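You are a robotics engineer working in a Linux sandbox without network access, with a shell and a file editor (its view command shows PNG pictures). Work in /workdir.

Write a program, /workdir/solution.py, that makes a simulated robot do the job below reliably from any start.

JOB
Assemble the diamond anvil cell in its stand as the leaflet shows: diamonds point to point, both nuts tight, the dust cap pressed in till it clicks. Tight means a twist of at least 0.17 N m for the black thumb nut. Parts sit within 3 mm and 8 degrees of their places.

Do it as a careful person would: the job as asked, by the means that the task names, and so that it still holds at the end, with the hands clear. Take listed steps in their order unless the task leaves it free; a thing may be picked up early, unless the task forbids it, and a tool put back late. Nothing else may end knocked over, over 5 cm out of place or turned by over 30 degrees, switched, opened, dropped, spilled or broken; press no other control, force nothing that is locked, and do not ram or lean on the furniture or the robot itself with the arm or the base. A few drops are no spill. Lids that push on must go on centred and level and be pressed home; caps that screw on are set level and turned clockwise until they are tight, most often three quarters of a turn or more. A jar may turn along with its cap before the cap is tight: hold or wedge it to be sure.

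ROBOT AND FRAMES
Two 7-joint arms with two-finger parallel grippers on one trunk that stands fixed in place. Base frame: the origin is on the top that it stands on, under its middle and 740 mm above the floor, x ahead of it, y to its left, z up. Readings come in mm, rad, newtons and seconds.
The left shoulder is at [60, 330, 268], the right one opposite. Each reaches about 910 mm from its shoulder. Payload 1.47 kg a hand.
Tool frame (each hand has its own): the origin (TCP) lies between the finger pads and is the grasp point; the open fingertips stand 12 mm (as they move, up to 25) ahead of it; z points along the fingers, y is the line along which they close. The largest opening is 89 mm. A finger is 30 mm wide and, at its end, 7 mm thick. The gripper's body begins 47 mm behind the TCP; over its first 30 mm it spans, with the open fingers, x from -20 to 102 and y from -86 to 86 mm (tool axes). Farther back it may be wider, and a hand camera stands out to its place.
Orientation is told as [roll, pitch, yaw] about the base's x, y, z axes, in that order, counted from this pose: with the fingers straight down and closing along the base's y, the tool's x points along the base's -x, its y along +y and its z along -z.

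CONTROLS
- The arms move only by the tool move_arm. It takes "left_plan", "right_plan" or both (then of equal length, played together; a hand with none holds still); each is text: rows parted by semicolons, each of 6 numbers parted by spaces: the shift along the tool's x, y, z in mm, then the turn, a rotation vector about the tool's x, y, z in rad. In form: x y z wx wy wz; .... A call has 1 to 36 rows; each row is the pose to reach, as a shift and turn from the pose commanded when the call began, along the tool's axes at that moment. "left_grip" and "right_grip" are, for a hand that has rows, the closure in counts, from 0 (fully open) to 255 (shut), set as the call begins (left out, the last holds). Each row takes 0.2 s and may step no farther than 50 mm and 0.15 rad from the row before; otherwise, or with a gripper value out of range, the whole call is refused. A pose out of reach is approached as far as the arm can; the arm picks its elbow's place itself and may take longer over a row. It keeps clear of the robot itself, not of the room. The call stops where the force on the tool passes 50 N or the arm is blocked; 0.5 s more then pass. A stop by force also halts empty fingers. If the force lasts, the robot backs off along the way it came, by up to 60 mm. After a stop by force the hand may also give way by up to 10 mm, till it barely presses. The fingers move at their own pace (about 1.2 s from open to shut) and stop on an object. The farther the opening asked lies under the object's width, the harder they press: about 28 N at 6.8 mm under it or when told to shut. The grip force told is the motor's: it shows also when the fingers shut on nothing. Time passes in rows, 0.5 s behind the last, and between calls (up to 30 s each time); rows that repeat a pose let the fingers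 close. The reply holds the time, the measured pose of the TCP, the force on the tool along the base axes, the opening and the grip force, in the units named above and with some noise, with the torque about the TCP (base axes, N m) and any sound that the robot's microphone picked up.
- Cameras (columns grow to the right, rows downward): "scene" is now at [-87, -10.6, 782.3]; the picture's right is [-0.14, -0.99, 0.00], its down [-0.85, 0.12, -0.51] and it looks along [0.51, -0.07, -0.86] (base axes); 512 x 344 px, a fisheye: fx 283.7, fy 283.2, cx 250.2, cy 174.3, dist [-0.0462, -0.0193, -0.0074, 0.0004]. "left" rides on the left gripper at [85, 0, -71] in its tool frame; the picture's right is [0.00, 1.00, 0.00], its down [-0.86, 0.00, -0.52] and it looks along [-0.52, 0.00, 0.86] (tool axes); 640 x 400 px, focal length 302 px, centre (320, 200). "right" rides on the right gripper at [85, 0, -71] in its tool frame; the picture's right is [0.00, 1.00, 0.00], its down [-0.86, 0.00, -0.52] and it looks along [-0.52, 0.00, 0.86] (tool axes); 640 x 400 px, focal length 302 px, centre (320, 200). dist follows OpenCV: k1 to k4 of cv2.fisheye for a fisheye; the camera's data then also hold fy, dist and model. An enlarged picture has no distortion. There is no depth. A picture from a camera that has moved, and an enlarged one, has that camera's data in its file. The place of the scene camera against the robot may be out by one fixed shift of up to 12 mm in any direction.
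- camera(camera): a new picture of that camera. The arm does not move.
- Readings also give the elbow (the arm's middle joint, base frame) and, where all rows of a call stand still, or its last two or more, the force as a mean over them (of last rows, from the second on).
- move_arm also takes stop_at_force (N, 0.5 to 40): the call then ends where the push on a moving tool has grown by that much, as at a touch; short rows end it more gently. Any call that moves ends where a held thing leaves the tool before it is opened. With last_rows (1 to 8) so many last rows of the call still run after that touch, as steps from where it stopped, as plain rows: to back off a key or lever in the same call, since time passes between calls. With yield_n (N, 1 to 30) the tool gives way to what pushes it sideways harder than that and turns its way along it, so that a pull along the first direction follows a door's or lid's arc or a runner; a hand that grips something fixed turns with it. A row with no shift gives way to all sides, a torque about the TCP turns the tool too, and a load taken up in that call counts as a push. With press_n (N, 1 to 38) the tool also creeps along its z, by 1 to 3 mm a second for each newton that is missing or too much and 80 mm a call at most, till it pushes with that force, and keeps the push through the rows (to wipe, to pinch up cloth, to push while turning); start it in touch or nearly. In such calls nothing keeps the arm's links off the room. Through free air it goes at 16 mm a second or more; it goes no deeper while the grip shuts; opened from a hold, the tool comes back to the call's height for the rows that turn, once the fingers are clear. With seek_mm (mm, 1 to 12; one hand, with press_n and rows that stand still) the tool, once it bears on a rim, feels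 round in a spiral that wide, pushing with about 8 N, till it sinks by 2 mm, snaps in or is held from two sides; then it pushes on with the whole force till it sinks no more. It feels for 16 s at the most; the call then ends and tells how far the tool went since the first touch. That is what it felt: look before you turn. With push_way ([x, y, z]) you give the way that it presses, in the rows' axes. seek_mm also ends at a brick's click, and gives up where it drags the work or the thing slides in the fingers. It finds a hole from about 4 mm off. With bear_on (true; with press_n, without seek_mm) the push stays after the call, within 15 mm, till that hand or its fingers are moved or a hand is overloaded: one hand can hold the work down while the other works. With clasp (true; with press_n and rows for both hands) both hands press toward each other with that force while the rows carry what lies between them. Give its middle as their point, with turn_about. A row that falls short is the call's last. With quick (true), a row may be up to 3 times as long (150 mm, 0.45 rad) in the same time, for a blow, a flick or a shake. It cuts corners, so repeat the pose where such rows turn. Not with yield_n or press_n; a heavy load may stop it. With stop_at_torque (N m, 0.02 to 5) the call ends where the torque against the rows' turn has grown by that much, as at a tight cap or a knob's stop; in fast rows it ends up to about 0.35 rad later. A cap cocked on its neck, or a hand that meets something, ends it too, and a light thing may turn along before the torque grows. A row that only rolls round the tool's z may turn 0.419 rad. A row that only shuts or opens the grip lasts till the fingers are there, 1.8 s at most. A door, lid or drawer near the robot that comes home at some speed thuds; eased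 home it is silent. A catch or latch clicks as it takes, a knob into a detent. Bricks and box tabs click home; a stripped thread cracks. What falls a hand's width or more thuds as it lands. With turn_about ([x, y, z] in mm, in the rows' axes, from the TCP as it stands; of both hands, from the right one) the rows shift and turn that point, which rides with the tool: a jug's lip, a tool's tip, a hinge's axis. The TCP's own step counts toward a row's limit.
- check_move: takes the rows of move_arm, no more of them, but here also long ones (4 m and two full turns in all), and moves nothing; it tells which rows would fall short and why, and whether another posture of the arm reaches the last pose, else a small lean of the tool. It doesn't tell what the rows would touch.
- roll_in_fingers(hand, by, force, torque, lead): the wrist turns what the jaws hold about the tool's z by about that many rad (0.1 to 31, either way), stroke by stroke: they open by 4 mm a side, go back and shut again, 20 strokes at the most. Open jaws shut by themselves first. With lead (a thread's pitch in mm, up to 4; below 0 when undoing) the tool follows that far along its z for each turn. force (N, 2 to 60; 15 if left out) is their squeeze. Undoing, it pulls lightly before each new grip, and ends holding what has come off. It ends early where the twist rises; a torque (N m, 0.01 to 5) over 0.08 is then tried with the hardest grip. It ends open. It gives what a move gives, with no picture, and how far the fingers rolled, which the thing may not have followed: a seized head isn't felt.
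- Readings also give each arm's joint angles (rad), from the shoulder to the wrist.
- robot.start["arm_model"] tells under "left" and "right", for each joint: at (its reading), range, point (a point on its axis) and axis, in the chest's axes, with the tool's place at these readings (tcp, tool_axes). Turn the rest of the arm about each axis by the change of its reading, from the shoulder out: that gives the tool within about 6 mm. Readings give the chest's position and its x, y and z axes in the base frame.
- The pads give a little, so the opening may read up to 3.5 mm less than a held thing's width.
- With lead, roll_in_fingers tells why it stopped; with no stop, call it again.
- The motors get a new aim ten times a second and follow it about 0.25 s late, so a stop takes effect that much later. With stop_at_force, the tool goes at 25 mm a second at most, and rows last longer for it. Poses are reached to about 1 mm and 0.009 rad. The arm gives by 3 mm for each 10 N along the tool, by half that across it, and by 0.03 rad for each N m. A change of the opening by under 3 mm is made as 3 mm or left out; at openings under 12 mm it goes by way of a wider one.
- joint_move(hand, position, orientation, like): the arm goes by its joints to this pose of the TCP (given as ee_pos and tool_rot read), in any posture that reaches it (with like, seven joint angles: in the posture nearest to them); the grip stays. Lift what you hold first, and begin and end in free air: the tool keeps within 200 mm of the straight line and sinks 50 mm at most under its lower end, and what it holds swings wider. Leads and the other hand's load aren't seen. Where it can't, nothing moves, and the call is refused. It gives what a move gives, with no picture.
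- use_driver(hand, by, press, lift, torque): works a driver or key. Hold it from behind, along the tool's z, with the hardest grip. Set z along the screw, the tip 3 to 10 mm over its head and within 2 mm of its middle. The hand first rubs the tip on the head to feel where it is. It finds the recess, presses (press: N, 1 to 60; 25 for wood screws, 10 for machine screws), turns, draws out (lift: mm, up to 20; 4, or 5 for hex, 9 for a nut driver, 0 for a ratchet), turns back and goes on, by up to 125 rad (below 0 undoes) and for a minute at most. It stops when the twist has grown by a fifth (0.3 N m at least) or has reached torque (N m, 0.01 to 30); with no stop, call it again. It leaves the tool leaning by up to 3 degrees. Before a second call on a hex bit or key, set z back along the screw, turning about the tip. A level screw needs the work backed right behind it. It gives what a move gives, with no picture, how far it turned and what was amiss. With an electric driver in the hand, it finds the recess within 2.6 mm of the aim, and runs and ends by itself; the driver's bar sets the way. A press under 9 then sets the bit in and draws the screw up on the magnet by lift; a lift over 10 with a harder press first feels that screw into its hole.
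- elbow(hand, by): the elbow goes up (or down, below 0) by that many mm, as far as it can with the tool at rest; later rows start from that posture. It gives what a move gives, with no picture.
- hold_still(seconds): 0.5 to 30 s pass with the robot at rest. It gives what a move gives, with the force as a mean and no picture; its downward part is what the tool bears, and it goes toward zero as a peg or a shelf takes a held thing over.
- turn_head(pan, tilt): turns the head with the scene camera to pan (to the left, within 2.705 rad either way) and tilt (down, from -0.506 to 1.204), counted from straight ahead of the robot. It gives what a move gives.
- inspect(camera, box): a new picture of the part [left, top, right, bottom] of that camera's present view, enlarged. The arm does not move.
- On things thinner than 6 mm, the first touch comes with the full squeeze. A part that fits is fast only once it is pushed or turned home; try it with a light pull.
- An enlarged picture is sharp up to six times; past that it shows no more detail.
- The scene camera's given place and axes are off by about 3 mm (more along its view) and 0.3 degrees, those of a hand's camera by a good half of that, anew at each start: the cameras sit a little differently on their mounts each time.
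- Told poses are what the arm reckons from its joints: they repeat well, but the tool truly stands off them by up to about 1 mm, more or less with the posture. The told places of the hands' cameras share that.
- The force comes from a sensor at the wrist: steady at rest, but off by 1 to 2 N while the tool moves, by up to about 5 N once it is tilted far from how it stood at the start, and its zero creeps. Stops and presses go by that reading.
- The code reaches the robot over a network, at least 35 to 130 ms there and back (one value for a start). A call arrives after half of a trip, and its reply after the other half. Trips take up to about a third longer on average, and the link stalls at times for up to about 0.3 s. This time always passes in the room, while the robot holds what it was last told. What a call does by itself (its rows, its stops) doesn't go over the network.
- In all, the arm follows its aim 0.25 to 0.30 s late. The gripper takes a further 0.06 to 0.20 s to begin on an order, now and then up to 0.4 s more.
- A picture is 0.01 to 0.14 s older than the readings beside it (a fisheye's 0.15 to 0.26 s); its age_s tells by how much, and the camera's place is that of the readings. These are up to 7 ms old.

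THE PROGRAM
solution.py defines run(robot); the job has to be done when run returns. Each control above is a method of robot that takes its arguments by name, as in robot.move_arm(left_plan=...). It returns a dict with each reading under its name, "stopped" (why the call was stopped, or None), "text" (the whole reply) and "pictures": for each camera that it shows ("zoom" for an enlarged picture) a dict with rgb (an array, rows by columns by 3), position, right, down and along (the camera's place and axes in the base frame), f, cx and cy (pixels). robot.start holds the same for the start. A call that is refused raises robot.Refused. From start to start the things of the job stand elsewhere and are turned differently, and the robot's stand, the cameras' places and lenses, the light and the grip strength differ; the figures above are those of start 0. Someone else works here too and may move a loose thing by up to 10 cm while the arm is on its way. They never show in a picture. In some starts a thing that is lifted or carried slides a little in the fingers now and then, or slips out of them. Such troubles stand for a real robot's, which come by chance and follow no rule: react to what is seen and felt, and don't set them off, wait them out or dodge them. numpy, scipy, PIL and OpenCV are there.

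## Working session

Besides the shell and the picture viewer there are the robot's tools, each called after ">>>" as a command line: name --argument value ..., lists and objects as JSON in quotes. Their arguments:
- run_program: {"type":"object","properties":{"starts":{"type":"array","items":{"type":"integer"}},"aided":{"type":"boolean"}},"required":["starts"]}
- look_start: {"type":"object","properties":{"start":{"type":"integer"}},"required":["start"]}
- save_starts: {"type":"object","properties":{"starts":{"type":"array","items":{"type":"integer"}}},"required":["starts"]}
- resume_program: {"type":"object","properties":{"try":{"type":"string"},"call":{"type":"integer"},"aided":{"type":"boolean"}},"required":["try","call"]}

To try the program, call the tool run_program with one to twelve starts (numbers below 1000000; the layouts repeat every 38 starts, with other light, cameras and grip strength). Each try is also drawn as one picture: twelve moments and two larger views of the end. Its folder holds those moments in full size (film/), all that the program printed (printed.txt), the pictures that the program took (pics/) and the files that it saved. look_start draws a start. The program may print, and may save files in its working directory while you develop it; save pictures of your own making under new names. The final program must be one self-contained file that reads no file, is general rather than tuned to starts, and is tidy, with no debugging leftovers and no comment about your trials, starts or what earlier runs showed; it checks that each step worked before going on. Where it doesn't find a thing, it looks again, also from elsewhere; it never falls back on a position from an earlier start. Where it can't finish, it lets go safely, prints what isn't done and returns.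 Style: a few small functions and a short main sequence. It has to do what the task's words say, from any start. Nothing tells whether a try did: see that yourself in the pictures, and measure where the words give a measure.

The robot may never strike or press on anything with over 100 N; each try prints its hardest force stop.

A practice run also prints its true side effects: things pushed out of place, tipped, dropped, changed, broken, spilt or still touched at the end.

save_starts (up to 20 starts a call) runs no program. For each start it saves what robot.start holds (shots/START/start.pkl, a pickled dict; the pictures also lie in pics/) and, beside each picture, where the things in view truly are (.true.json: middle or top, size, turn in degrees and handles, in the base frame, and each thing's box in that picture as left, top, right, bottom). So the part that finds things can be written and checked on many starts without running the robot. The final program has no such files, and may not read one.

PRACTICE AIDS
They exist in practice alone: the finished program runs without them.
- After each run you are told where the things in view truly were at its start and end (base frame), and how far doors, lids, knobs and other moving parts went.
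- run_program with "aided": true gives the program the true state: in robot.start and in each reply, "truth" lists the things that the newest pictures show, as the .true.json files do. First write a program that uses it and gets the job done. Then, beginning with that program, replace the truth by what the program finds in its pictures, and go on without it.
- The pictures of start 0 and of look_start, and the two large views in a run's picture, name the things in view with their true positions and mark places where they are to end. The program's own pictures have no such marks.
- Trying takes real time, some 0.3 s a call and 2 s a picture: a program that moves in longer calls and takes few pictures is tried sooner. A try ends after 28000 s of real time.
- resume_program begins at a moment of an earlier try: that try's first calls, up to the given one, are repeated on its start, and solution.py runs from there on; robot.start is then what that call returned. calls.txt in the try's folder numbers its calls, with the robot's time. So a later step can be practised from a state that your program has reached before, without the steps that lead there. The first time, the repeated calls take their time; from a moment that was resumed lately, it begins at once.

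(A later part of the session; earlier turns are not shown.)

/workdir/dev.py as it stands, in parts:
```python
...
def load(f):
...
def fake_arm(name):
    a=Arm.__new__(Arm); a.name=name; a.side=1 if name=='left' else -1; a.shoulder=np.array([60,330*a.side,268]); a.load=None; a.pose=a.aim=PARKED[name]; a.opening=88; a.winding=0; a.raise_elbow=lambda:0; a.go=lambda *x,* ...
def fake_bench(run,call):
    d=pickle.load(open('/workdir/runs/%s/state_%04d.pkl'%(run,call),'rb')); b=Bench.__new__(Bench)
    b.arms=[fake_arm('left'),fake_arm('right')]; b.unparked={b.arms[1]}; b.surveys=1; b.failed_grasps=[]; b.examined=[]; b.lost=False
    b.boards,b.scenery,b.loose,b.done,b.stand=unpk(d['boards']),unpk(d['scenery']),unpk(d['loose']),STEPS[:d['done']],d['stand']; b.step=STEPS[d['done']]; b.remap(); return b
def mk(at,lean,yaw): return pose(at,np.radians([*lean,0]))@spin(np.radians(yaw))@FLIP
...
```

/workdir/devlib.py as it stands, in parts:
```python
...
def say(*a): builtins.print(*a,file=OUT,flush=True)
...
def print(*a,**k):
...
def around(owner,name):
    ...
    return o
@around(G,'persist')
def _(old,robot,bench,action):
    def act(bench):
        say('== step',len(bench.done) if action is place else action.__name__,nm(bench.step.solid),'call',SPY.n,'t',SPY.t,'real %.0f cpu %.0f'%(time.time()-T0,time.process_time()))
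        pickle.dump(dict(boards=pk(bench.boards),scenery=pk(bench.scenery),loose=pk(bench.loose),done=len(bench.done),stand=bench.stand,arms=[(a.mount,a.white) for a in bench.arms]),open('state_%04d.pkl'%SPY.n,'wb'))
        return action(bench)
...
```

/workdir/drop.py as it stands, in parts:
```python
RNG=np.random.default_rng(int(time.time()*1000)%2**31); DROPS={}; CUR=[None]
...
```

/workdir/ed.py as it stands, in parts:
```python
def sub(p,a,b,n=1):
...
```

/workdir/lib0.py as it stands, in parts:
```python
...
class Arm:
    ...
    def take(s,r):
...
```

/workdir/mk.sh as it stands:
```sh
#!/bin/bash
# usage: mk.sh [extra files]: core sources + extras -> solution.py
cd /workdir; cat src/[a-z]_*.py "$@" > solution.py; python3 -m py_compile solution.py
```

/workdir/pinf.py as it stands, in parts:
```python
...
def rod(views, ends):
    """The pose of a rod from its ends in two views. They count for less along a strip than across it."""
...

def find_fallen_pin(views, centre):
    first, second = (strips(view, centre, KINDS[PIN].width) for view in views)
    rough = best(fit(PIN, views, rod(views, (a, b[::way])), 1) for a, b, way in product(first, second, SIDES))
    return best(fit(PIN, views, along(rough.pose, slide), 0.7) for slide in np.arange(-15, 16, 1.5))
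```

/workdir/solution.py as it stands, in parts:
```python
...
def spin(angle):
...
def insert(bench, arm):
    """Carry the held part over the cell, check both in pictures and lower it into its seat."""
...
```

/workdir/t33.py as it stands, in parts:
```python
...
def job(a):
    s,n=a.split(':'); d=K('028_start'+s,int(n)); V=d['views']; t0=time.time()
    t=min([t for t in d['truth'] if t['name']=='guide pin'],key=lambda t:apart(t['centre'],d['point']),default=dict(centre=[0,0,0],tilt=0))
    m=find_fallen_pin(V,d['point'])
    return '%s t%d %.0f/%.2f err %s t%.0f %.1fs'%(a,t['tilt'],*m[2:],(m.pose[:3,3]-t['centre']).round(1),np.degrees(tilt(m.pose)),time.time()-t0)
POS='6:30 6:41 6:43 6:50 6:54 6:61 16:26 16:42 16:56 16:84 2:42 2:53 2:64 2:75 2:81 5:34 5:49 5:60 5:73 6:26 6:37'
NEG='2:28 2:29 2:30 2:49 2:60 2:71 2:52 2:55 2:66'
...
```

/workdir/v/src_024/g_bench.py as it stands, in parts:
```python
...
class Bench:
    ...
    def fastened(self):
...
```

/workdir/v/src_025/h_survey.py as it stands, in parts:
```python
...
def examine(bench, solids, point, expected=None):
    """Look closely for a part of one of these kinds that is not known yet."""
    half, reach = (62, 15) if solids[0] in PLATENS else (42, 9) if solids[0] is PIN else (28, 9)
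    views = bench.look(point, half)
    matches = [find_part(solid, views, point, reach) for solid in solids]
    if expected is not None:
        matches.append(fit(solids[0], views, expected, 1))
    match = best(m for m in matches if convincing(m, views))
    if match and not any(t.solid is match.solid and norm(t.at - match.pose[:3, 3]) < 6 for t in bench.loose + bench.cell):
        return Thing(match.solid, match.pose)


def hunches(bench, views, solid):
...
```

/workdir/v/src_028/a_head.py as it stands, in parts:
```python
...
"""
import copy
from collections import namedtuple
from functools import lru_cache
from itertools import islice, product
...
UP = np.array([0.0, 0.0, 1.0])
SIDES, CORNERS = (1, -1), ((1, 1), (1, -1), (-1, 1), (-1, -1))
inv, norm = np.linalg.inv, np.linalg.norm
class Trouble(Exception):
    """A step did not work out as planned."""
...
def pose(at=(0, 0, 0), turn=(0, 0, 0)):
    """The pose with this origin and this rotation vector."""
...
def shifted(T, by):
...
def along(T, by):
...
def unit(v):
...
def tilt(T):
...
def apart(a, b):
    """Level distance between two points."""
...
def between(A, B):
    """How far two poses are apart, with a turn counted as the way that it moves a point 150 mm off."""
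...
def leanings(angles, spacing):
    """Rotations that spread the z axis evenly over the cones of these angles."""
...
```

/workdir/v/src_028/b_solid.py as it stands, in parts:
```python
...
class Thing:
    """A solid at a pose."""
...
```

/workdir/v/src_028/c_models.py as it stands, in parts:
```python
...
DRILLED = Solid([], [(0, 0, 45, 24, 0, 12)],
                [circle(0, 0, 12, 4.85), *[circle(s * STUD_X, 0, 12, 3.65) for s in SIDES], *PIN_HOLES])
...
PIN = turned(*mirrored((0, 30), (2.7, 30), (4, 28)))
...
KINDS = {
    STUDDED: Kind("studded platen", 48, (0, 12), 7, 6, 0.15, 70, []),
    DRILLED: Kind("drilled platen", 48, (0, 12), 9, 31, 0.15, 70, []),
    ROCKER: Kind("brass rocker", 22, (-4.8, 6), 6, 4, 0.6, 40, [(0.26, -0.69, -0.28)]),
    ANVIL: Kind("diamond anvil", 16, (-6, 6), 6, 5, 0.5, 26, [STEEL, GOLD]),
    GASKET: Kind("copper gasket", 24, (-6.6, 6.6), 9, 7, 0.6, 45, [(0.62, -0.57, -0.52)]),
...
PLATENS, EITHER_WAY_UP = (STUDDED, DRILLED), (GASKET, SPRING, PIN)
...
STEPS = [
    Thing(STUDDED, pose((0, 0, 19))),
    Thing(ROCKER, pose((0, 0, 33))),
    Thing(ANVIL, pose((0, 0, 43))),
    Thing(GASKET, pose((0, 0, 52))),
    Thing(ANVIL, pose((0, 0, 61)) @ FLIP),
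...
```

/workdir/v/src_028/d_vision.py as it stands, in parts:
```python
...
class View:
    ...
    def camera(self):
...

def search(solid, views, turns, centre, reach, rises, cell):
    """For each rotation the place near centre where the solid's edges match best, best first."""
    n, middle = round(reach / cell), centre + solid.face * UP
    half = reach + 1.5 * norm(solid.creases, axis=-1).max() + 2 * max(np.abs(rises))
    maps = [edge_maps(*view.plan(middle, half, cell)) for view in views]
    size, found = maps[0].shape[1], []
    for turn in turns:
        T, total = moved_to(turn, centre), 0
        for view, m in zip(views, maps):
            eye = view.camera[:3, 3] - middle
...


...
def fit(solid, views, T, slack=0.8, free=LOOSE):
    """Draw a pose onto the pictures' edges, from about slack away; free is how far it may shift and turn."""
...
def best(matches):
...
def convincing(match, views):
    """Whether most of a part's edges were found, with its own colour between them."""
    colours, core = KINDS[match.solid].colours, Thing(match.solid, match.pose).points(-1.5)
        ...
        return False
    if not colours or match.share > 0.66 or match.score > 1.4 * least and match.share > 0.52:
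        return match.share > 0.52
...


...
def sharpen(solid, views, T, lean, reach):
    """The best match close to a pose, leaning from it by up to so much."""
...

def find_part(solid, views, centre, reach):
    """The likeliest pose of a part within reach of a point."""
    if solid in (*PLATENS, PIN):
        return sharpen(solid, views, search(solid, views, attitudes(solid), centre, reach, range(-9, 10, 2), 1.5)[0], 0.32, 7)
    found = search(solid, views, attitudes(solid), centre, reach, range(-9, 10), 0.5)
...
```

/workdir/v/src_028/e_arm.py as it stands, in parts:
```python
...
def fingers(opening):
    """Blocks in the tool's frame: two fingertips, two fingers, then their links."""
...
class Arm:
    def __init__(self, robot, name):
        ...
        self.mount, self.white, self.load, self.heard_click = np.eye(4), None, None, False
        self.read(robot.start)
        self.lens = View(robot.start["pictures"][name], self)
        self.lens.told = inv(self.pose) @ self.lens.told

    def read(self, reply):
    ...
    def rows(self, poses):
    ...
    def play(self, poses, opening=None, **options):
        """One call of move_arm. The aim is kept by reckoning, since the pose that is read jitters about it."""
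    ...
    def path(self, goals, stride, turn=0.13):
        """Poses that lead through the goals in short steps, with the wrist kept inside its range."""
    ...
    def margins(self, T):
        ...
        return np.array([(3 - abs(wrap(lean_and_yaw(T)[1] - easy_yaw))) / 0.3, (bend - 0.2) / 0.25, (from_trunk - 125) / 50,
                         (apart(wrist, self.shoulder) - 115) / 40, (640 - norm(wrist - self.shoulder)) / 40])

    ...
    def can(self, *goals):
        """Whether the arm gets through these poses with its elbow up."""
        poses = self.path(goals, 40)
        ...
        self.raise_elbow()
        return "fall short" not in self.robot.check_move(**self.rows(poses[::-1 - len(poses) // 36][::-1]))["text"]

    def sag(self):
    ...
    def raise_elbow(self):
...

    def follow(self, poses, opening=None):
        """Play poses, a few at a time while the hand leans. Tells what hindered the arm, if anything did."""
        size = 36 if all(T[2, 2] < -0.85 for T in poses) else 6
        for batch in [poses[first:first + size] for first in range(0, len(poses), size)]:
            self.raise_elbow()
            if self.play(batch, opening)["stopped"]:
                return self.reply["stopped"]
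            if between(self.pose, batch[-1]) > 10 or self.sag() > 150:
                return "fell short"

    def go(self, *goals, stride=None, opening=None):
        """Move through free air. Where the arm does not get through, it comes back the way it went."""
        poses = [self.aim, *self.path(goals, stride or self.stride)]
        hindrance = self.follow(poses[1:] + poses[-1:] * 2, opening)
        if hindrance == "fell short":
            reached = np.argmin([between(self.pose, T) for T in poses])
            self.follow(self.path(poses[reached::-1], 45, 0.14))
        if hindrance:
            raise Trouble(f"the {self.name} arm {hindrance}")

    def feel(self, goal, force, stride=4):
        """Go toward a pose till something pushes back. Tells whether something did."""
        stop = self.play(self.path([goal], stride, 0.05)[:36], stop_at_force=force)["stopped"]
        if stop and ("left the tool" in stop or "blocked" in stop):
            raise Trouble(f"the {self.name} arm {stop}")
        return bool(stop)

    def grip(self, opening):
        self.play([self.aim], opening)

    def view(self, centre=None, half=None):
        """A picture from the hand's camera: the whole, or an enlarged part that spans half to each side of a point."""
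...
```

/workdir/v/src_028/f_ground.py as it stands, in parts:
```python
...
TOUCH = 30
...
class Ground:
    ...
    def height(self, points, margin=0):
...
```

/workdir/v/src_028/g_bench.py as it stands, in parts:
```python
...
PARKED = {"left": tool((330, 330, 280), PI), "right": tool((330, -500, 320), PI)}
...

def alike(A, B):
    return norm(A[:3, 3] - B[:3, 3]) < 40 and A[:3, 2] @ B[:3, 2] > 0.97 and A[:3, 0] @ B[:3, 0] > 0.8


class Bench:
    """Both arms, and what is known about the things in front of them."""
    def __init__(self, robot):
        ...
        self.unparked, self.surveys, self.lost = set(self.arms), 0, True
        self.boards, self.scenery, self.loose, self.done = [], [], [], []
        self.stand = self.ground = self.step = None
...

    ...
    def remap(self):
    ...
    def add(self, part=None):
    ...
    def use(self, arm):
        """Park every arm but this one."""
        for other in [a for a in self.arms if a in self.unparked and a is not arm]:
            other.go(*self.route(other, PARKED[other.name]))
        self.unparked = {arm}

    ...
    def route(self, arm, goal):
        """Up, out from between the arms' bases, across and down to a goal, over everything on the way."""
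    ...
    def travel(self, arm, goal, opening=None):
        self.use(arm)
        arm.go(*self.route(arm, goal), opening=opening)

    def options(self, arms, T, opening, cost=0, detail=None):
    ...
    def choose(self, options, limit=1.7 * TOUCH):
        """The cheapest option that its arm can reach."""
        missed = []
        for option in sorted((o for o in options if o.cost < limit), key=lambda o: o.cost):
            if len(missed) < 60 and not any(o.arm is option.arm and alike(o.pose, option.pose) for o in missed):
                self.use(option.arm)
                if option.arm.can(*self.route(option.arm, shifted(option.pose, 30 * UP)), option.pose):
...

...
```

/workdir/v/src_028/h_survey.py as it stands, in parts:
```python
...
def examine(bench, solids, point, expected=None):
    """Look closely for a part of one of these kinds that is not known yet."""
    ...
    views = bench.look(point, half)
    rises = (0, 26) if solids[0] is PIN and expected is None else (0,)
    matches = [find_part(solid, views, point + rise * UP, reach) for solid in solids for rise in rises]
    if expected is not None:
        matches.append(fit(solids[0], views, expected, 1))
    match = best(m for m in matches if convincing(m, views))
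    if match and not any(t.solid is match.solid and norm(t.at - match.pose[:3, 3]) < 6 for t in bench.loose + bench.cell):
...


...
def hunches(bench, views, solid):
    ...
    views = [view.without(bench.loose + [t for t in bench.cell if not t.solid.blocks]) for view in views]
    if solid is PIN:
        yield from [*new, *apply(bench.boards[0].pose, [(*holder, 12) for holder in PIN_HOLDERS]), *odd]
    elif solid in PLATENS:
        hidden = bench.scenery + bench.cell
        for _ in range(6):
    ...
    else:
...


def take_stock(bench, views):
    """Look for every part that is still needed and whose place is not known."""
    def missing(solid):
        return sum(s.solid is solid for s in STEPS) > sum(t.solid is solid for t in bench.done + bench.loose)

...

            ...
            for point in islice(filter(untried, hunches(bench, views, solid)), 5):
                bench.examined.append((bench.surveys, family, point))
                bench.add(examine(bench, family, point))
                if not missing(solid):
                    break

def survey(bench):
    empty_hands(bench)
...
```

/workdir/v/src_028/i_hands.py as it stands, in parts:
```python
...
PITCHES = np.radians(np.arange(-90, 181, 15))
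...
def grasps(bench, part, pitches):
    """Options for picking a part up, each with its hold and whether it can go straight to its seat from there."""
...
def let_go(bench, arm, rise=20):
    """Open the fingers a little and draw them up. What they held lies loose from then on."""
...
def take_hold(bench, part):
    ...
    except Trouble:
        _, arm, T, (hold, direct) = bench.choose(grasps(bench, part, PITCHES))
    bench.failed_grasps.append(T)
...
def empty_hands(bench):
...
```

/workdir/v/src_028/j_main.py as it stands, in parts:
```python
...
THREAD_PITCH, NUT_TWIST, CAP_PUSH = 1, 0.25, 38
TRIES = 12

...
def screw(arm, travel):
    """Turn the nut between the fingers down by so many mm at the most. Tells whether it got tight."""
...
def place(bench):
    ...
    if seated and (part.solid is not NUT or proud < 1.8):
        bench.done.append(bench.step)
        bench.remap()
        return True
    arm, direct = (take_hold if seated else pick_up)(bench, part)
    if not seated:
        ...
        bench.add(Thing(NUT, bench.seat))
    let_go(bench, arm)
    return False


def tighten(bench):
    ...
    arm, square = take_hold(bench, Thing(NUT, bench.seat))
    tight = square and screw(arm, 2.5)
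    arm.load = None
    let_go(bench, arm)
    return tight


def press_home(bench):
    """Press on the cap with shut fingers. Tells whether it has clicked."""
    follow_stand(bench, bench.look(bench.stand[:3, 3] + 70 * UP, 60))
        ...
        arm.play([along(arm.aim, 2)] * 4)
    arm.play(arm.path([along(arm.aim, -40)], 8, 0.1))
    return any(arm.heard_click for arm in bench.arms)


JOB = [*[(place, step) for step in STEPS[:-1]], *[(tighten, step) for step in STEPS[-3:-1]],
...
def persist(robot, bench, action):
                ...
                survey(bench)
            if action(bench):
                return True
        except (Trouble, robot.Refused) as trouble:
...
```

```bash
cd /workdir && export OMP_NUM_THREADS=1 OPENBLAS_NUM_THREADS=1; python3 - <<'E'
s=open('pinf.py').read()
s=s[:s.index('    rough = best')]+'''    match = best(fit(PIN, views, rod(views, (a, b[::way])), 1) for a, b, way in product(first, second, SIDES))
    for way in [match.pose[:3, 2], *(unit(view.camera[:3, 3] - centre) for view in views)] * 2:
        match = best(fit(PIN, views, shifted(match.pose, slide * way), 0.7) for slide in np.arange(-9, 10, 1.5))
    return match
'''
open('pinf.py','w').write(s)
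s=open('t33.py').read()
s=s.replace("    return '%s t%d","    b=[fit(PIN,V,along(m.pose,z),.15,[1e-3]*6).score for z in (-15,15)]\n    return str(np.round(b))+' %s t%d").replace('6:30 6:41 6:43 6:50 6:54 6:61 ','').replace("2:66'","2:66 16:103'")
open('t33.py','w').write(s)
E
python3 t33.py; grep -h -B3 'guide pin: the fingers' runs/028_start{5,6,7,8,16}/log.txt | grep examine | cut -c1-150;  for s in 5 6 7 8 16; do grep -B3 'guide pin: the fingers' runs/028_start$s/log.txt | grep examine | awk -v s=$s '{printf "%s:%s ", s, substr($2,2)}'; done
```

```text
[42. 42.] 16:26 t90 116/0.82 err [-0.4  1.5 -0.1] t90 3.0s
[50. 50.] 16:42 t90 124/0.85 err [-0.7  1.3 -0.5] t90 2.9s
[42. 46.] 16:56 t90 122/0.84 err [-0.4  1.7  0.1] t90 2.9s
[46. 49.] 16:84 t90 121/0.84 err [-0.5  1.8  0.4] t90 2.8s
[43. 50.] 2:42 t70 124/0.89 err [-0.4 -0.2 -0.4] t70 5.3s
[18. 32.] 2:53 t70 96/0.76 err [0.1 1.  1.8] t111 5.6s
[28. 26.] 2:64 t70 101/0.78 err [-0.2 -0.3 -0.1] t110 5.6s
[46. 53.] 2:75 t70 129/0.91 err [-0.3 -0.2 -0.1] t70 5.5s
[37. 26.] 2:81 t90 80/0.68 err [-0.5 -0.4 -4.3] t112 4.8s
[29. 43.] 5:34 t113 85/0.73 err [-1.1  0.2 -0.3] t113 5.9s
[42. 23.] 5:49 t113 96/0.78 err [-1.   0.3 -0.3] t68 5.8s
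[36. 23.] 5:60 t113 102/0.80 err [-0.9  0.2 -0.3] t67 5.8s
[38. 25.] 5:73 t113 97/0.78 err [-0.8  0.4  0.2] t67 5.8s
[36. 46.] 6:26 t116 93/0.75 err [0.1 1.8 2.4] t64 5.3s
[37. 42.] 6:37 t70 97/0.75 err [-0.2  0.2  0.7] t110 6.2s
[26. 54.] 2:28 t0 58/0.59 err [-58.6  50.4 -18.6] t91 4.1s
[-3.  0.] 2:29 t0 0/0.00 err [-85.6 -22.8 -95.5] t33 3.2s
[54. 44.] 2:30 t0 61/0.60 err [-69.9  46.3 -18.8] t89 3.7s
[57. 71.] 2:49 t0 86/0.71 err [-10.4 156.  -42. ] t90 2.6s
[53. 59.] 2:60 t0 80/0.69 err [-10.3 157.1 -42.9] t90 2.9s
[56. 72.] 2:71 t0 88/0.72 err [203.2 125.   10.5] t90 2.8s
[34. 19.] 2:52 t0 40/0.53 err [-11.3 -51.6  -9.3] t90 4.7s
[27. 30.] 2:55 t0 49/0.55 err [-19.8   5.5 -21.2] t89 4.2s
[3. 4.] 2:66 t0 10/0.57 err [ 30.5 -54.7 -61.4] t34 4.1s
[31. 21.] 16:103 t0 47/0.56 err [ 203.3 -230.2   18.4] t73 4.0s
  examine k31 [312.6 -86.3  56.1] -> PIN [310.9 -84.5  56.7] t90 h-128 err [ 26.9 123.5  41.7] true t113 | PIN:42/0.52 PIN:-45/0.17x
  examine k46 [ 203.6 -324.8   33.3] -> PIN [ 199.9 -334.7   30.6] t75 h78 err [ -84.1 -126.7   15.6] true t113 | PIN:66/0.62 PIN:51/0.55
  examine k53 [ 207.4 -302.9   48.9] -> PIN [ 203.3 -322.4   33.6] t79 h80 err [ -80.7 -114.4   18.6] true t113 | PIN:65/0.61 PIN:20/0.43x
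  examine k57 [ 348.4 -130.7   20.4] -> PIN [ 347.8 -131.9   20.8] t88 h-129 err [ 26.8 -28.9 -31.2] true t0 | PIN:37/0.75 PIN:28/0.68x
  examine k70 [ 191.5 -300.6    7.8] -> PIN [ 194.2 -302.2   11.1] t85 h-89 err [-89.8 -94.2  -3.9] true t113 | PIN:54/0.57 PIN:43/0.63
  examine k91 [ 201.2 -326.3   29.4] -> PIN [ 193.6 -336.6   17.3] t84 h83 err [ -90.4 -128.6    2.3] true t113 | PIN:54/0.56 PIN:43/0.52
  examine k69 [222.1 122.5  54.3] -> PIN [228.3 125.4  67.8] t72 h-71 err [-49.7 151.4  15.8] true t180 | PIN:73/0.67 PIN:19/0.43x
  examine k74 [221.3 116.5  52.5] -> PIN [227.  122.3  67.7] t73 h-72 err [-51.  148.3  15.7] true t180 | PIN:82/0.71 PIN:-7/0.32x
  examine k47 [342.7 -15.8  29.8] -> PIN [342.4 -16.1  28.9] t90 h164 err [-46.6 149.9  -9.1] true t0 | PIN:40/0.52x PIN:64/0.61
  examine k58 [ 249.9 -250.4   25.6] -> PIN [ 242.9 -262.9   14.8] t95 h-93 err [-146.1  -96.9  -23.2] true t0 | PIN:64/0.62 PIN:21/0.43x
  examine k93 [ 253.3 -244.    30.2] -> PIN [ 242.4 -261.9   13.6] t91 h89 err [-109.6 -166.9  -35.4] true t0 | PIN:91/0.73 PIN:2/0.36x
  examine k39 [ 194.  -225.3    5.6] -> PIN [ 193.8 -225.4    5.1] t89 h-93 err [  24.8 -155.4    1.1] true t90 | PIN:15/0.56x PIN:60/0.88
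5:31 5:46 5:53 5:57 5:70 5:91 6:69 6:74 7:47 7:58 7:93 16:39 
```

```bash
cd /workdir && export OMP_NUM_THREADS=1 OPENBLAS_NUM_THREADS=1; cat ed.py; python3 - <<'E'
from ed import sub
pin=open('pinf.py').read().replace('def find_fallen_pin(views, centre):\n','def find_fallen_pin(views, centre):\n    """The pin\'s highlights look like its edges, so the match is slid about till the true ones take."""\n')
sub('d','def find_part(solid',pin+'''

def find_pin(views, centre, reach):
    """A pin that stands within reach of a point, else one that has fallen near it."""
    found = search(PIN, views, leanings(np.linspace(0, 0.2, 5), 0.05), np.array([*centre[:2], 45]), reach, range(-17, 18), 0.6)
    match = best(fit(PIN, views, T, 1) for T in found[:12])
    return match if convincing(match, views) else find_fallen_pin(views, centre)


def find_part(solid''')
sub('d','''    if solid in (*PLATENS, PIN):
        return sharpen''','''    if solid is PIN:
        return find_pin(views, centre, reach)
    if solid in PLATENS:
        return sharpen''')
sub('d','''    if not colours or match.share''','''    if match.solid is PIN and len(views) > 1:
        beyond = best(fit(PIN, views, along(match.pose, 15 * s), 0.15, [1e-3] * 6) for s in SIDES)
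        return match.share > 0.62 and (abs(match.pose[2, 2]) > 0.95 or max(beyond.score / 0.57, 70) < match.score)
    if not colours or match.share''')
sub('d','''"""Whether most of a part's edges were found, with its own colour between them."""''','''"""Whether most of a part's edges were found, with its own colour between them. A pin's must end where it does."""''')
E
cat > t33.py <<'E'
from dev import *
from multiprocessing import Pool
def job(f):
    d=pickle.load(open(f,'rb'))
    if d['matches'][0][0]!='PIN': return
    tr=[t for t in d['truth'] if t['name']=='guide pin']
    near=[t for t in tr if apart(t['centre'],d['point'])<16]
    if not near and not d['found'] and hash(int(f[-10:-7]))%4: return
    d=load(f); V=d['views']; m=find_pin(V,d['point'],15); c=convincing(m,V)
    e=min([norm(m.pose[:3,3]-t['centre']) for t in tr],default=99)
    return ('TP' if c and e<2.2 else 'FP' if c else 'FN' if near else 'TN'),f[9:23],'%.0f/%.2f e%.1f t%.0f'%(*m[2:],e,np.degrees(tilt(m.pose))),m.pose[:3,3].round(),m.share
with Pool(2) as p: R=[r for r in p.map(job,sorted(glob.glob('runs/028_*/k_*_ex.pkl')),1) if r]
for k in('TP','TN','FP','FN'): print(k,sum(r[0]==k for r in R))
for r in R:
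    if r[0][0]=='F' or r[0]=='TP' and r[-1]<.7: print(*r[:-1])
E
time python3 t33.py
```

```text
def sub(p,a,b,n=1):
    p=__import__('glob').glob('/workdir/src/%s_*'%p)[0] if len(p)==1 else p
    s=open(p).read(); assert a in s,(p,a); open(p,'w').write(s.replace(a,b) if n==0 else s.replace(a,b,n))
TP 51
TN 101
FP 1
FN 20
FN start16/k_004_ 33/0.55 e6.6 t0 [ 357. -186.   45.]
FN start16/k_005_ 17/0.48 e7.3 t175 [ 354. -232.   31.]
FN start16/k_030_ -2/0.34 e6.5 t20 [ 352. -237.   44.]
FN start2/k_005_e 9/0.50 e38.2 t43 [ 303. -233.    2.]
FN start2/k_035_e 55/0.62 e53.9 t90 [247. -25.  27.]
FN start5/k_004_e 5/0.38 e34.1 t179 [ 361. -264.   70.]
FN start5/k_005_e 7/0.38 e18.7 t142 [ 344. -311.   56.]
FN start5/k_040_e 0/0.00 e107.3 t30 [ 308. -323.  -61.]
FN start6/k_004_e 17/0.45 e57.3 t32 [ 395. -137.    4.]
FP start6/k_026_e 93/0.75 e3.0 t64 [317. -97.  18.]
FN start6/k_041_e 18/0.42 e33.8 t96 [309. -72.  46.]
TP start6/k_043_e 45/0.66 e1.1 t8 [275. -72.  52.]
FN start6/k_050_e 25/0.53 e17.4 t10 [279. -83.  38.]
FN start6/k_054_e 28/0.56 e17.6 t9 [280. -83.  38.]
FN start6/k_061_e 37/0.69 e30.0 t95 [287. -68.  25.]
TP start6/k_063_e 49/0.69 e0.8 t8 [275. -72.  52.]
FN start7/k_004_e 8/0.44 e31.6 t112 [ 395. -183.    7.]
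FN start7/k_005_e 0/0.00 e91.4 t105 [ 338. -241.  -32.]
TP start7/k_070_e 52/0.63 e1.8 t1 [ 390. -165.   39.]
FN start8/k_004_e 14/0.55 e136.5 t29 [ 301. -209.  -93.]
FN start8/k_005_e 7/0.51 e56.9 t144 [ 333. -281.  -15.]
FN start8/k_028_e 11/0.41 e6.2 t48 [ 341. -206.   39.]
FN start8/k_051_e 10/0.43 e23.9 t34 [ 324. -171.   11.]
FN start8/k_060_e 11/0.55 e74.1 t97 [ 309. -202.  -35.]
real	6m22.442s
user	12m11.567s
sys	0m2.268s
```

```bash
cd /workdir && export OMP_NUM_THREADS=1 OPENBLAS_NUM_THREADS=1; cat > t35.py <<'E'
from dev import *
from multiprocessing import Pool
import os
if not os.path.exists('pins_up.pkl'):
    L=[]
    for f in sorted(glob.glob('runs/028_*/k_*_ex.pkl')+glob.glob('runs/025_*/k_*_ex.pkl')):
        d=pickle.load(open(f,'rb'))
        if d['matches'][0][0]!='PIN': continue
        near=[t for t in d['truth'] if t['name']=='guide pin' and apart(t['centre'],d['point'])<12 and abs(t['tilt']-90)>70]
        if near: L.append((f,near[0]['centre']))
    pickle.dump(L,open('pins_up.pkl','wb'))
L=pickle.load(open('pins_up.pkl','rb'))
VAR=[(0,1.5,1),(30,.6,0),(30,1,0),(20,1,0),(20,.7,0),(15,1,1)]
def job(a):
    f,c=a; d=load(f); V=d['views']; out=[]
    for face,cell,sh in VAR:
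        PIN.face=face
        found = search(PIN, V, leanings(np.linspace(0, 0.2, 5), 0.05), np.array([*d['point'][:2], 45]), 10, range(-17, 18), cell)
        m = best(fit(PIN, V, T, 1) for T in found[:8])
        if sh: m=best([m,sharpen(PIN,V,found[0],.16,5)])
        out.append(norm(m.pose[:3,3]-c)<2.2 and convincing(m,V))
    return out
with Pool(2) as p: R=np.array(p.map(job,L,1))
print(len(L),R.sum(0))
for (f,c),r in zip(L,R):
    if r.sum()<5: print(f,r*1)
E
time python3 t35.py
```

```text
97 [87 95 90 94 97 97]
runs/025_start0/k_049_ex.pkl [0 1 0 0 1 1]
runs/028_start2/k_038_ex.pkl [0 1 0 1 1 1]
runs/028_start7/k_057_ex.pkl [0 1 0 0 1 1]
runs/028_start8/k_051_ex.pkl [0 0 0 1 1 1]
runs/028_start8/k_056_ex.pkl [0 1 0 0 1 1]
real	2m39.717s
user	5m5.752s
sys	0m3.142s
```

```bash
cd /workdir && export OMP_NUM_THREADS=1 OPENBLAS_NUM_THREADS=1; python3 - <<'E'
from ed import sub
sub('d','reach, rises, cell):','reach, rises, cell, face=None):')
sub('d','centre + solid.face * UP','centre + (face or solid.face) * UP')
sub('d','''def find_pin(views, centre, reach):
    """A pin that stands within reach of a point, else one that has fallen near it."""
    found = search(PIN, views, leanings(np.linspace(0, 0.2, 5), 0.05), np.array([*centre[:2], 45]), reach, range(-17, 18), 0.6)
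    match = best(fit(PIN, views, T, 1) for T in found[:12])''','''def find_pin(views, centre):
    """A pin that stands at a point, else one that has fallen near it."""
    turns = leanings(np.linspace(0, 0.2, 5), 0.05)
    found = search(PIN, views, turns, np.array([*centre[:2], 45]), 10, range(-17, 18), 0.7, face=20)
    match = best(fit(PIN, views, T, 1) for T in found[:8])''')
sub('d','return find_pin(views, centre, reach)','return find_pin(views, centre)')
sub('h','''    rises = (0, 26) if solids[0] is PIN and expected is None else (0,)
    matches = [find_part(solid, views, point + rise * UP, reach) for solid in solids for rise in rises]
    if expected is not None:
        matches.append(fit(solids[0], views, expected, 1))
''','''    matches = [find_part(solid, views, point, reach) for solid in solids]
    perch = np.array([*point[:2], bench.ground.height(point, 5) + 7])
    if 6 < perch[2] - point[2] < 30 and not any(convincing(match, views) for match in matches):
        matches += [find_part(solid, views, perch, reach) for solid in solids if solid is not PIN]
    if expected is not None:
        matches.append(fit(solids[0], views, expected, 1))
    matches += [fit(solid, views, best(matches).pose, 1) for solid in solids if solid in PLATENS]
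''')
sub('h','''                bench.examined.append((bench.surveys, family, point))
                bench.add(examine(bench, family, point))
''','''                part = examine(bench, family, point)
                bench.examined += [] if part else [(bench.surveys, family, point)]
                bench.add(part)
''')
sub('i','bench.choose(grasps(bench, part, PITCHES))','bench.choose(grasps(bench, part, PITCHES), 3 * TOUCH)')
# choose: two passes
sub('g','''        """The cheapest option that its arm can reach."""
        missed = []
        for option in sorted((o for o in options if o.cost < limit), key=lambda o: o.cost):
            if len(missed) < 60 and not any(o.arm is option.arm and alike(o.pose, option.pose) for o in missed):
''','''        """The cheapest option that its arm can reach. Ones close to an option that it cannot reach come last."""
        options, missed = sorted((o for o in options if o.cost < limit), key=lambda o: o.cost), []
        for closeness, option in product((1, 0.25), options):
            if len(missed) < 200 and not any(o.arm is option.arm and alike(o.pose, option.pose, closeness) for o in missed):
''')
sub('g','''def alike(A, B):
    return norm(A[:3, 3] - B[:3, 3]) < 40 and A[:3, 2] @ B[:3, 2] > 0.97 and A[:3, 0] @ B[:3, 0] > 0.8''','''def alike(A, B, closeness=1):
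    return (norm((A - B)[:3], axis=0) < closeness * np.array([0.63, 0.63, 0.245, 40])).all()''')
# arm
sub('a','import copy\n','import copy\nimport re\n')
sub('e','''        return "fall short" not in self.robot.check_move(**self.rows(poses[::-1 - len(poses) // 36][::-1]))["text"]''',
'''        poses = poses[::-1 - len(poses) // 36][::-1]
        short = re.search(r"fall short: rows? (\\d+)(,)?", self.robot.check_move(**self.rows(poses))["text"])
        return not short or not short[2] and int(short[1]) < len(poses) - 1''')
sub('e','''"""Whether the arm gets through these poses with its elbow up."""''','''"""Whether the arm gets through these poses with its elbow up, leaving out one row on the way at most."""''')
sub('e','''(apart(wrist, self.shoulder) - 115) / 40, (640''','''(apart(wrist, self.shoulder) - 115) / 40, (apart(wrist, self.shoulder * (1, -1, 1)) - 170) / 40,
                         (640''')
s=open('src/e_arm.py').read()
a=s.index('    def follow'); b=s.index('    def feel')
s=s[:a]+'''    def follow(self, poses, opening=None):
        """Play poses, a few at a time while the hand leans, cutting a corner that the arm cannot reach into.

        Tells what hindered the arm, if anything did.
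        """
        size, cuts = 36 if all(T[2, 2] < -0.85 for T in poses) else 6, 0
        while poses:
            batch, poses = poses[:size], poses[size:]
            self.raise_elbow()
            if self.play(batch, opening)["stopped"]:
                return self.reply["stopped"]
            if between(self.pose, batch[-1]) > 10:
                cuts, ahead = cuts + 1, batch[np.argmin([between(self.pose, T) for T in batch]):] + poses
                poses = self.path(ahead[min(cuts, len(ahead) - 1):], 45, 0.14)
            if cuts > 3 or self.sag() > 150:
                return "fell short"

    def go(self, *goals, stride=None, opening=None):
        """Move through free air. Where the arm does not get through, it goes back the way it came."""
        poses = [self.aim, *self.path(goals, stride or self.stride)]
        hindrance = self.follow(poses[1:] + poses[-1:] * 2, opening)
        if hindrance == "fell short":
            reached = np.argmin([between(self.pose, T) for T in poses])
            self.follow(self.path(poses[reached::-1] + self.way_back * (reached < 8), 45, 0.14))
            self.way_back = []
        if hindrance:
            raise Trouble(f"the {self.name} arm {hindrance}")

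'''+s[b:]
open('src/e_arm.py','w').write(s)
sub('e','''        self.read(robot.start)
        self.lens''','''        self.way_back = []
        self.read(robot.start)
        self.lens''')
sub('g','''                other.go(*self.route(other, PARKED[other.name]))'''[4:],'''            other.go(*self.route(other, PARKED[other.name]))
            other.way_back = []''')
sub('g','''        arm.go(*self.route(arm, goal), opening=opening)
''','''        route = self.route(arm, goal)
        arm.go(*route, opening=opening)
        arm.way_back = route[-2:len(route) // 3:-1]
''')
E
grep -n "way_back \*" src/e_arm.py; sed -n '/^def persist/,$p' src/j_main.py | head -5
```

```text
173:            self.follow(self.path(poses[reached::-1] + self.way_back * (reached < 8), 45, 0.14))
def persist(robot, bench, action):
    """Repeat an action till it tells that it is done. After any trouble, look the bench over afresh."""
    for _ in range(TRIES):
        try:
            if bench.lost:
```

```bash
cd /workdir && python3 - <<'E'
from ed import sub
sub('e','self.way_back * (reached < 8), 45','(self.way_back if reached < 8 else []), 45')
sub('g','''self.boards, self.scenery, self.loose, self.done = [], [], [], []''','''self.boards, self.scenery, self.loose, self.done, self.fastened = [], [], [], [], []''')
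sub('h','''def survey(bench):''','''def doubt_cell(bench):
    """Untick the parts that stand free in the open cell, so that they are looked at again."""
    covered = any(apart(part.at, bench.stand[:3, 3]) < 40 for part in bench.loose) or DRILLED in [s.solid for s in bench.done]
    if not covered and any(part.solid is bench.step.solid for part in bench.loose):
        for step in [s for s in STEPS[1:5] if s in bench.done][-1:] + [s for s in bench.done if s.solid is PIN]:
            bench.done.remove(step)
            bench.add(Thing(step.solid, bench.stand @ step.pose))


def survey(bench):''')
sub('h','''    take_stock(bench, views)
    bench.lost''','''    take_stock(bench, views)
    doubt_cell(bench)
    bench.lost''')
s=open('src/j_main.py').read()
s=s.replace('''        bench.done.append(bench.step)
        bench.remap()
        return True
''','''        bench.done.append(bench.step)
        bench.remap()
        return
''').replace('''    let_go(bench, arm)
    return False
''','''    let_go(bench, arm)
''').replace('''    tight = square and screw(arm, 2.5)
    arm.load = None
    let_go(bench, arm)
    return tight
''','''    if square and screw(arm, 2.5):
        bench.fastened.append(bench.step)
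    arm.load = None
    let_go(bench, arm)
''').replace('''    arm.play(arm.path([along(arm.aim, -40)], 8, 0.1))
    return any(arm.heard_click for arm in bench.arms)
''','''    arm.play(arm.path([along(arm.aim, -40)], 8, 0.1))
    if any(arm.heard_click for arm in bench.arms):
        bench.fastened.append(bench.step)
''').replace('with shut fingers. Tells whether it has clicked.','with shut fingers, and listen for its click.')
s=s[:s.index('def persist')]+'''def outstanding(bench):
    return [(action, step) for action, step in JOB if step not in (bench.done if action is place else bench.fastened)]


def attempt(robot, bench, action):
    """Try an action once, and tell whether it went without trouble. After a trouble, first look the bench over afresh."""
    try:
        if bench.lost and action is not withdraw:
            survey(bench)
        else:
            action(bench)
        return True
    except (Trouble, robot.Refused) as trouble:
        print(f"{KINDS[bench.step.solid].name}: {trouble}")
        bench.lost = True
        return False


def withdraw(bench):
    empty_hands(bench)
    bench.use(None)


def run(robot):
    bench, tries = Bench(robot), {}
    while left := outstanding(bench):
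        tries = {job: tries.get(job, 0) + (job == left[0]) for job in left}
        if tries[left[0]] > TRIES:
            break
        action, bench.step = left[0]
        attempt(robot, bench, survey if bench.lost else action)
    if not any(attempt(robot, bench, withdraw) for _ in range(TRIES)):
        print("Not done: the hands are not clear")
    for action, step in left:
        print("Not done:", action.__name__.replace("_", " "), KINDS[step.solid].name)
'''
s=s.replace('''        if bench.lost and action is not withdraw:
            survey(bench)
        else:
            action(bench)
''','''        action(bench)
''').replace('''Try an action once, and tell whether it went without trouble. After a trouble, first look the bench over afresh.''','''Tells whether an action went without trouble. After a trouble the bench has to be looked over afresh.''').replace('TRIES = 12','TRIES = 24')
open('src/j_main.py','w').write(s)
s=open('devlib.py').read()
s=s.replace("@around(G,'persist')","@around(G,'attempt')").replace("        say('== step',len(bench.done) if action is place else action.__name__,","        say('== step' if action is not survey else '--',STEPS.index(bench.step) if action is place else action.__name__,").replace("done=len(bench.done),stand=bench.stand,arms","done=len(bench.done),dones=[STEPS.index(s) for s in bench.done],step=STEPS.index(bench.step),stand=bench.stand,arms")
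open('devlib.py','w').write(s)
s=open('drop.py').read()
s=s[:s.index("@around(G,'persist')")].replace('TRIES=9','TRIES=16')+'''@around(G,'attempt')
def _(old,robot,bench,action):
    CUR[0]=bench.step; return old(robot,bench,action)
JOB=[(place,STEPS[k]) for k in (0,1,2,3,4,5,6,7,12)]
for k in (5,6,12,*RNG.choice(5,2)): DROPS[STEPS[k]]=1
'''
open('drop.py','w').write(s)
sub('dev.py',"STEPS[:d['done']],d['stand']; b.step=STEPS[d['done']]","[STEPS[k] for k in d.get('dones',range(d['done']))],d['stand']; b.step=STEPS[d.get('step',d['done'])]")
sub('dev.py',"a.load=None;","a.load=None; a.way_back=[];")
E
python3 --version; cat res.py; grep -n "SEEN" devlib.py | head
```

```text
Python 3.13.15
STATE='/workdir/runs/017_start17/state_0514.pkl'
@around(Bench,'__init__')
def _(old,bench,robot):
    r=robot.camera(camera='left'); r['pictures'].update(robot.camera(camera='right')['pictures']); robot.start={**robot.hold_still(seconds=0.5),'pictures':r['pictures']}
    old(bench,robot); d=pickle.load(open(STATE,'rb')); un=lambda l:[Thing(G[n],T) for n,T in l]
    bench.boards,bench.scenery,bench.loose,bench.done,bench.stand=un(d['boards']),un(d['scenery']),un(d['loose']),STEPS[:d['done']],d['stand']
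    for a,(m,w) in zip(bench.arms,d['arms']): a.mount,a.white=m,w
    bench.surveys=1; bench.remap()
FIRST=[1]
@around(G,'survey')
def _(old,bench):
    if FIRST: FIRST.clear()
    else: old(bench)
45:G=globals(); SEEN=[]
48:    r=old(m,views); SEEN.append((m,r,views)); return r
49:def seen(): return ' '.join('%s:%.0f/%.2f%s'%(nm(m.solid),m.score,m.share,'' if r else 'x') for m,r,_ in SEEN)
52:    SEEN.clear(); r=old(bench,solids,point,expected)
53:    n=keep('ex',SEEN[0][2],point=point,expected=expected,matches=[(nm(m.solid),m.pose) for m,_,_ in SEEN],found=r and pk([r])[0])
57:    SEEN.clear(); a=arm.load.pose
60:        b=arm.load.pose; n=SEEN and keep('held',SEEN[0][2],hand=arm.pose,before=a,after=b,solid=nm(arm.load.solid),width=arm.opening)
```

```bash
cd /workdir && ./mk.sh devlib.py drop.py && cd /tmp/sm && python3 -c "
import sys; sys.path.insert(0,'/workdir')
import solution as s
s.print('hello'); print(s.alike(s.pose(),s.spin(.5)),s.alike(s.pose(),s.spin(.5),.25),len(s.JOB))
"; cd /workdir
```

```text
hello
True False 9
```

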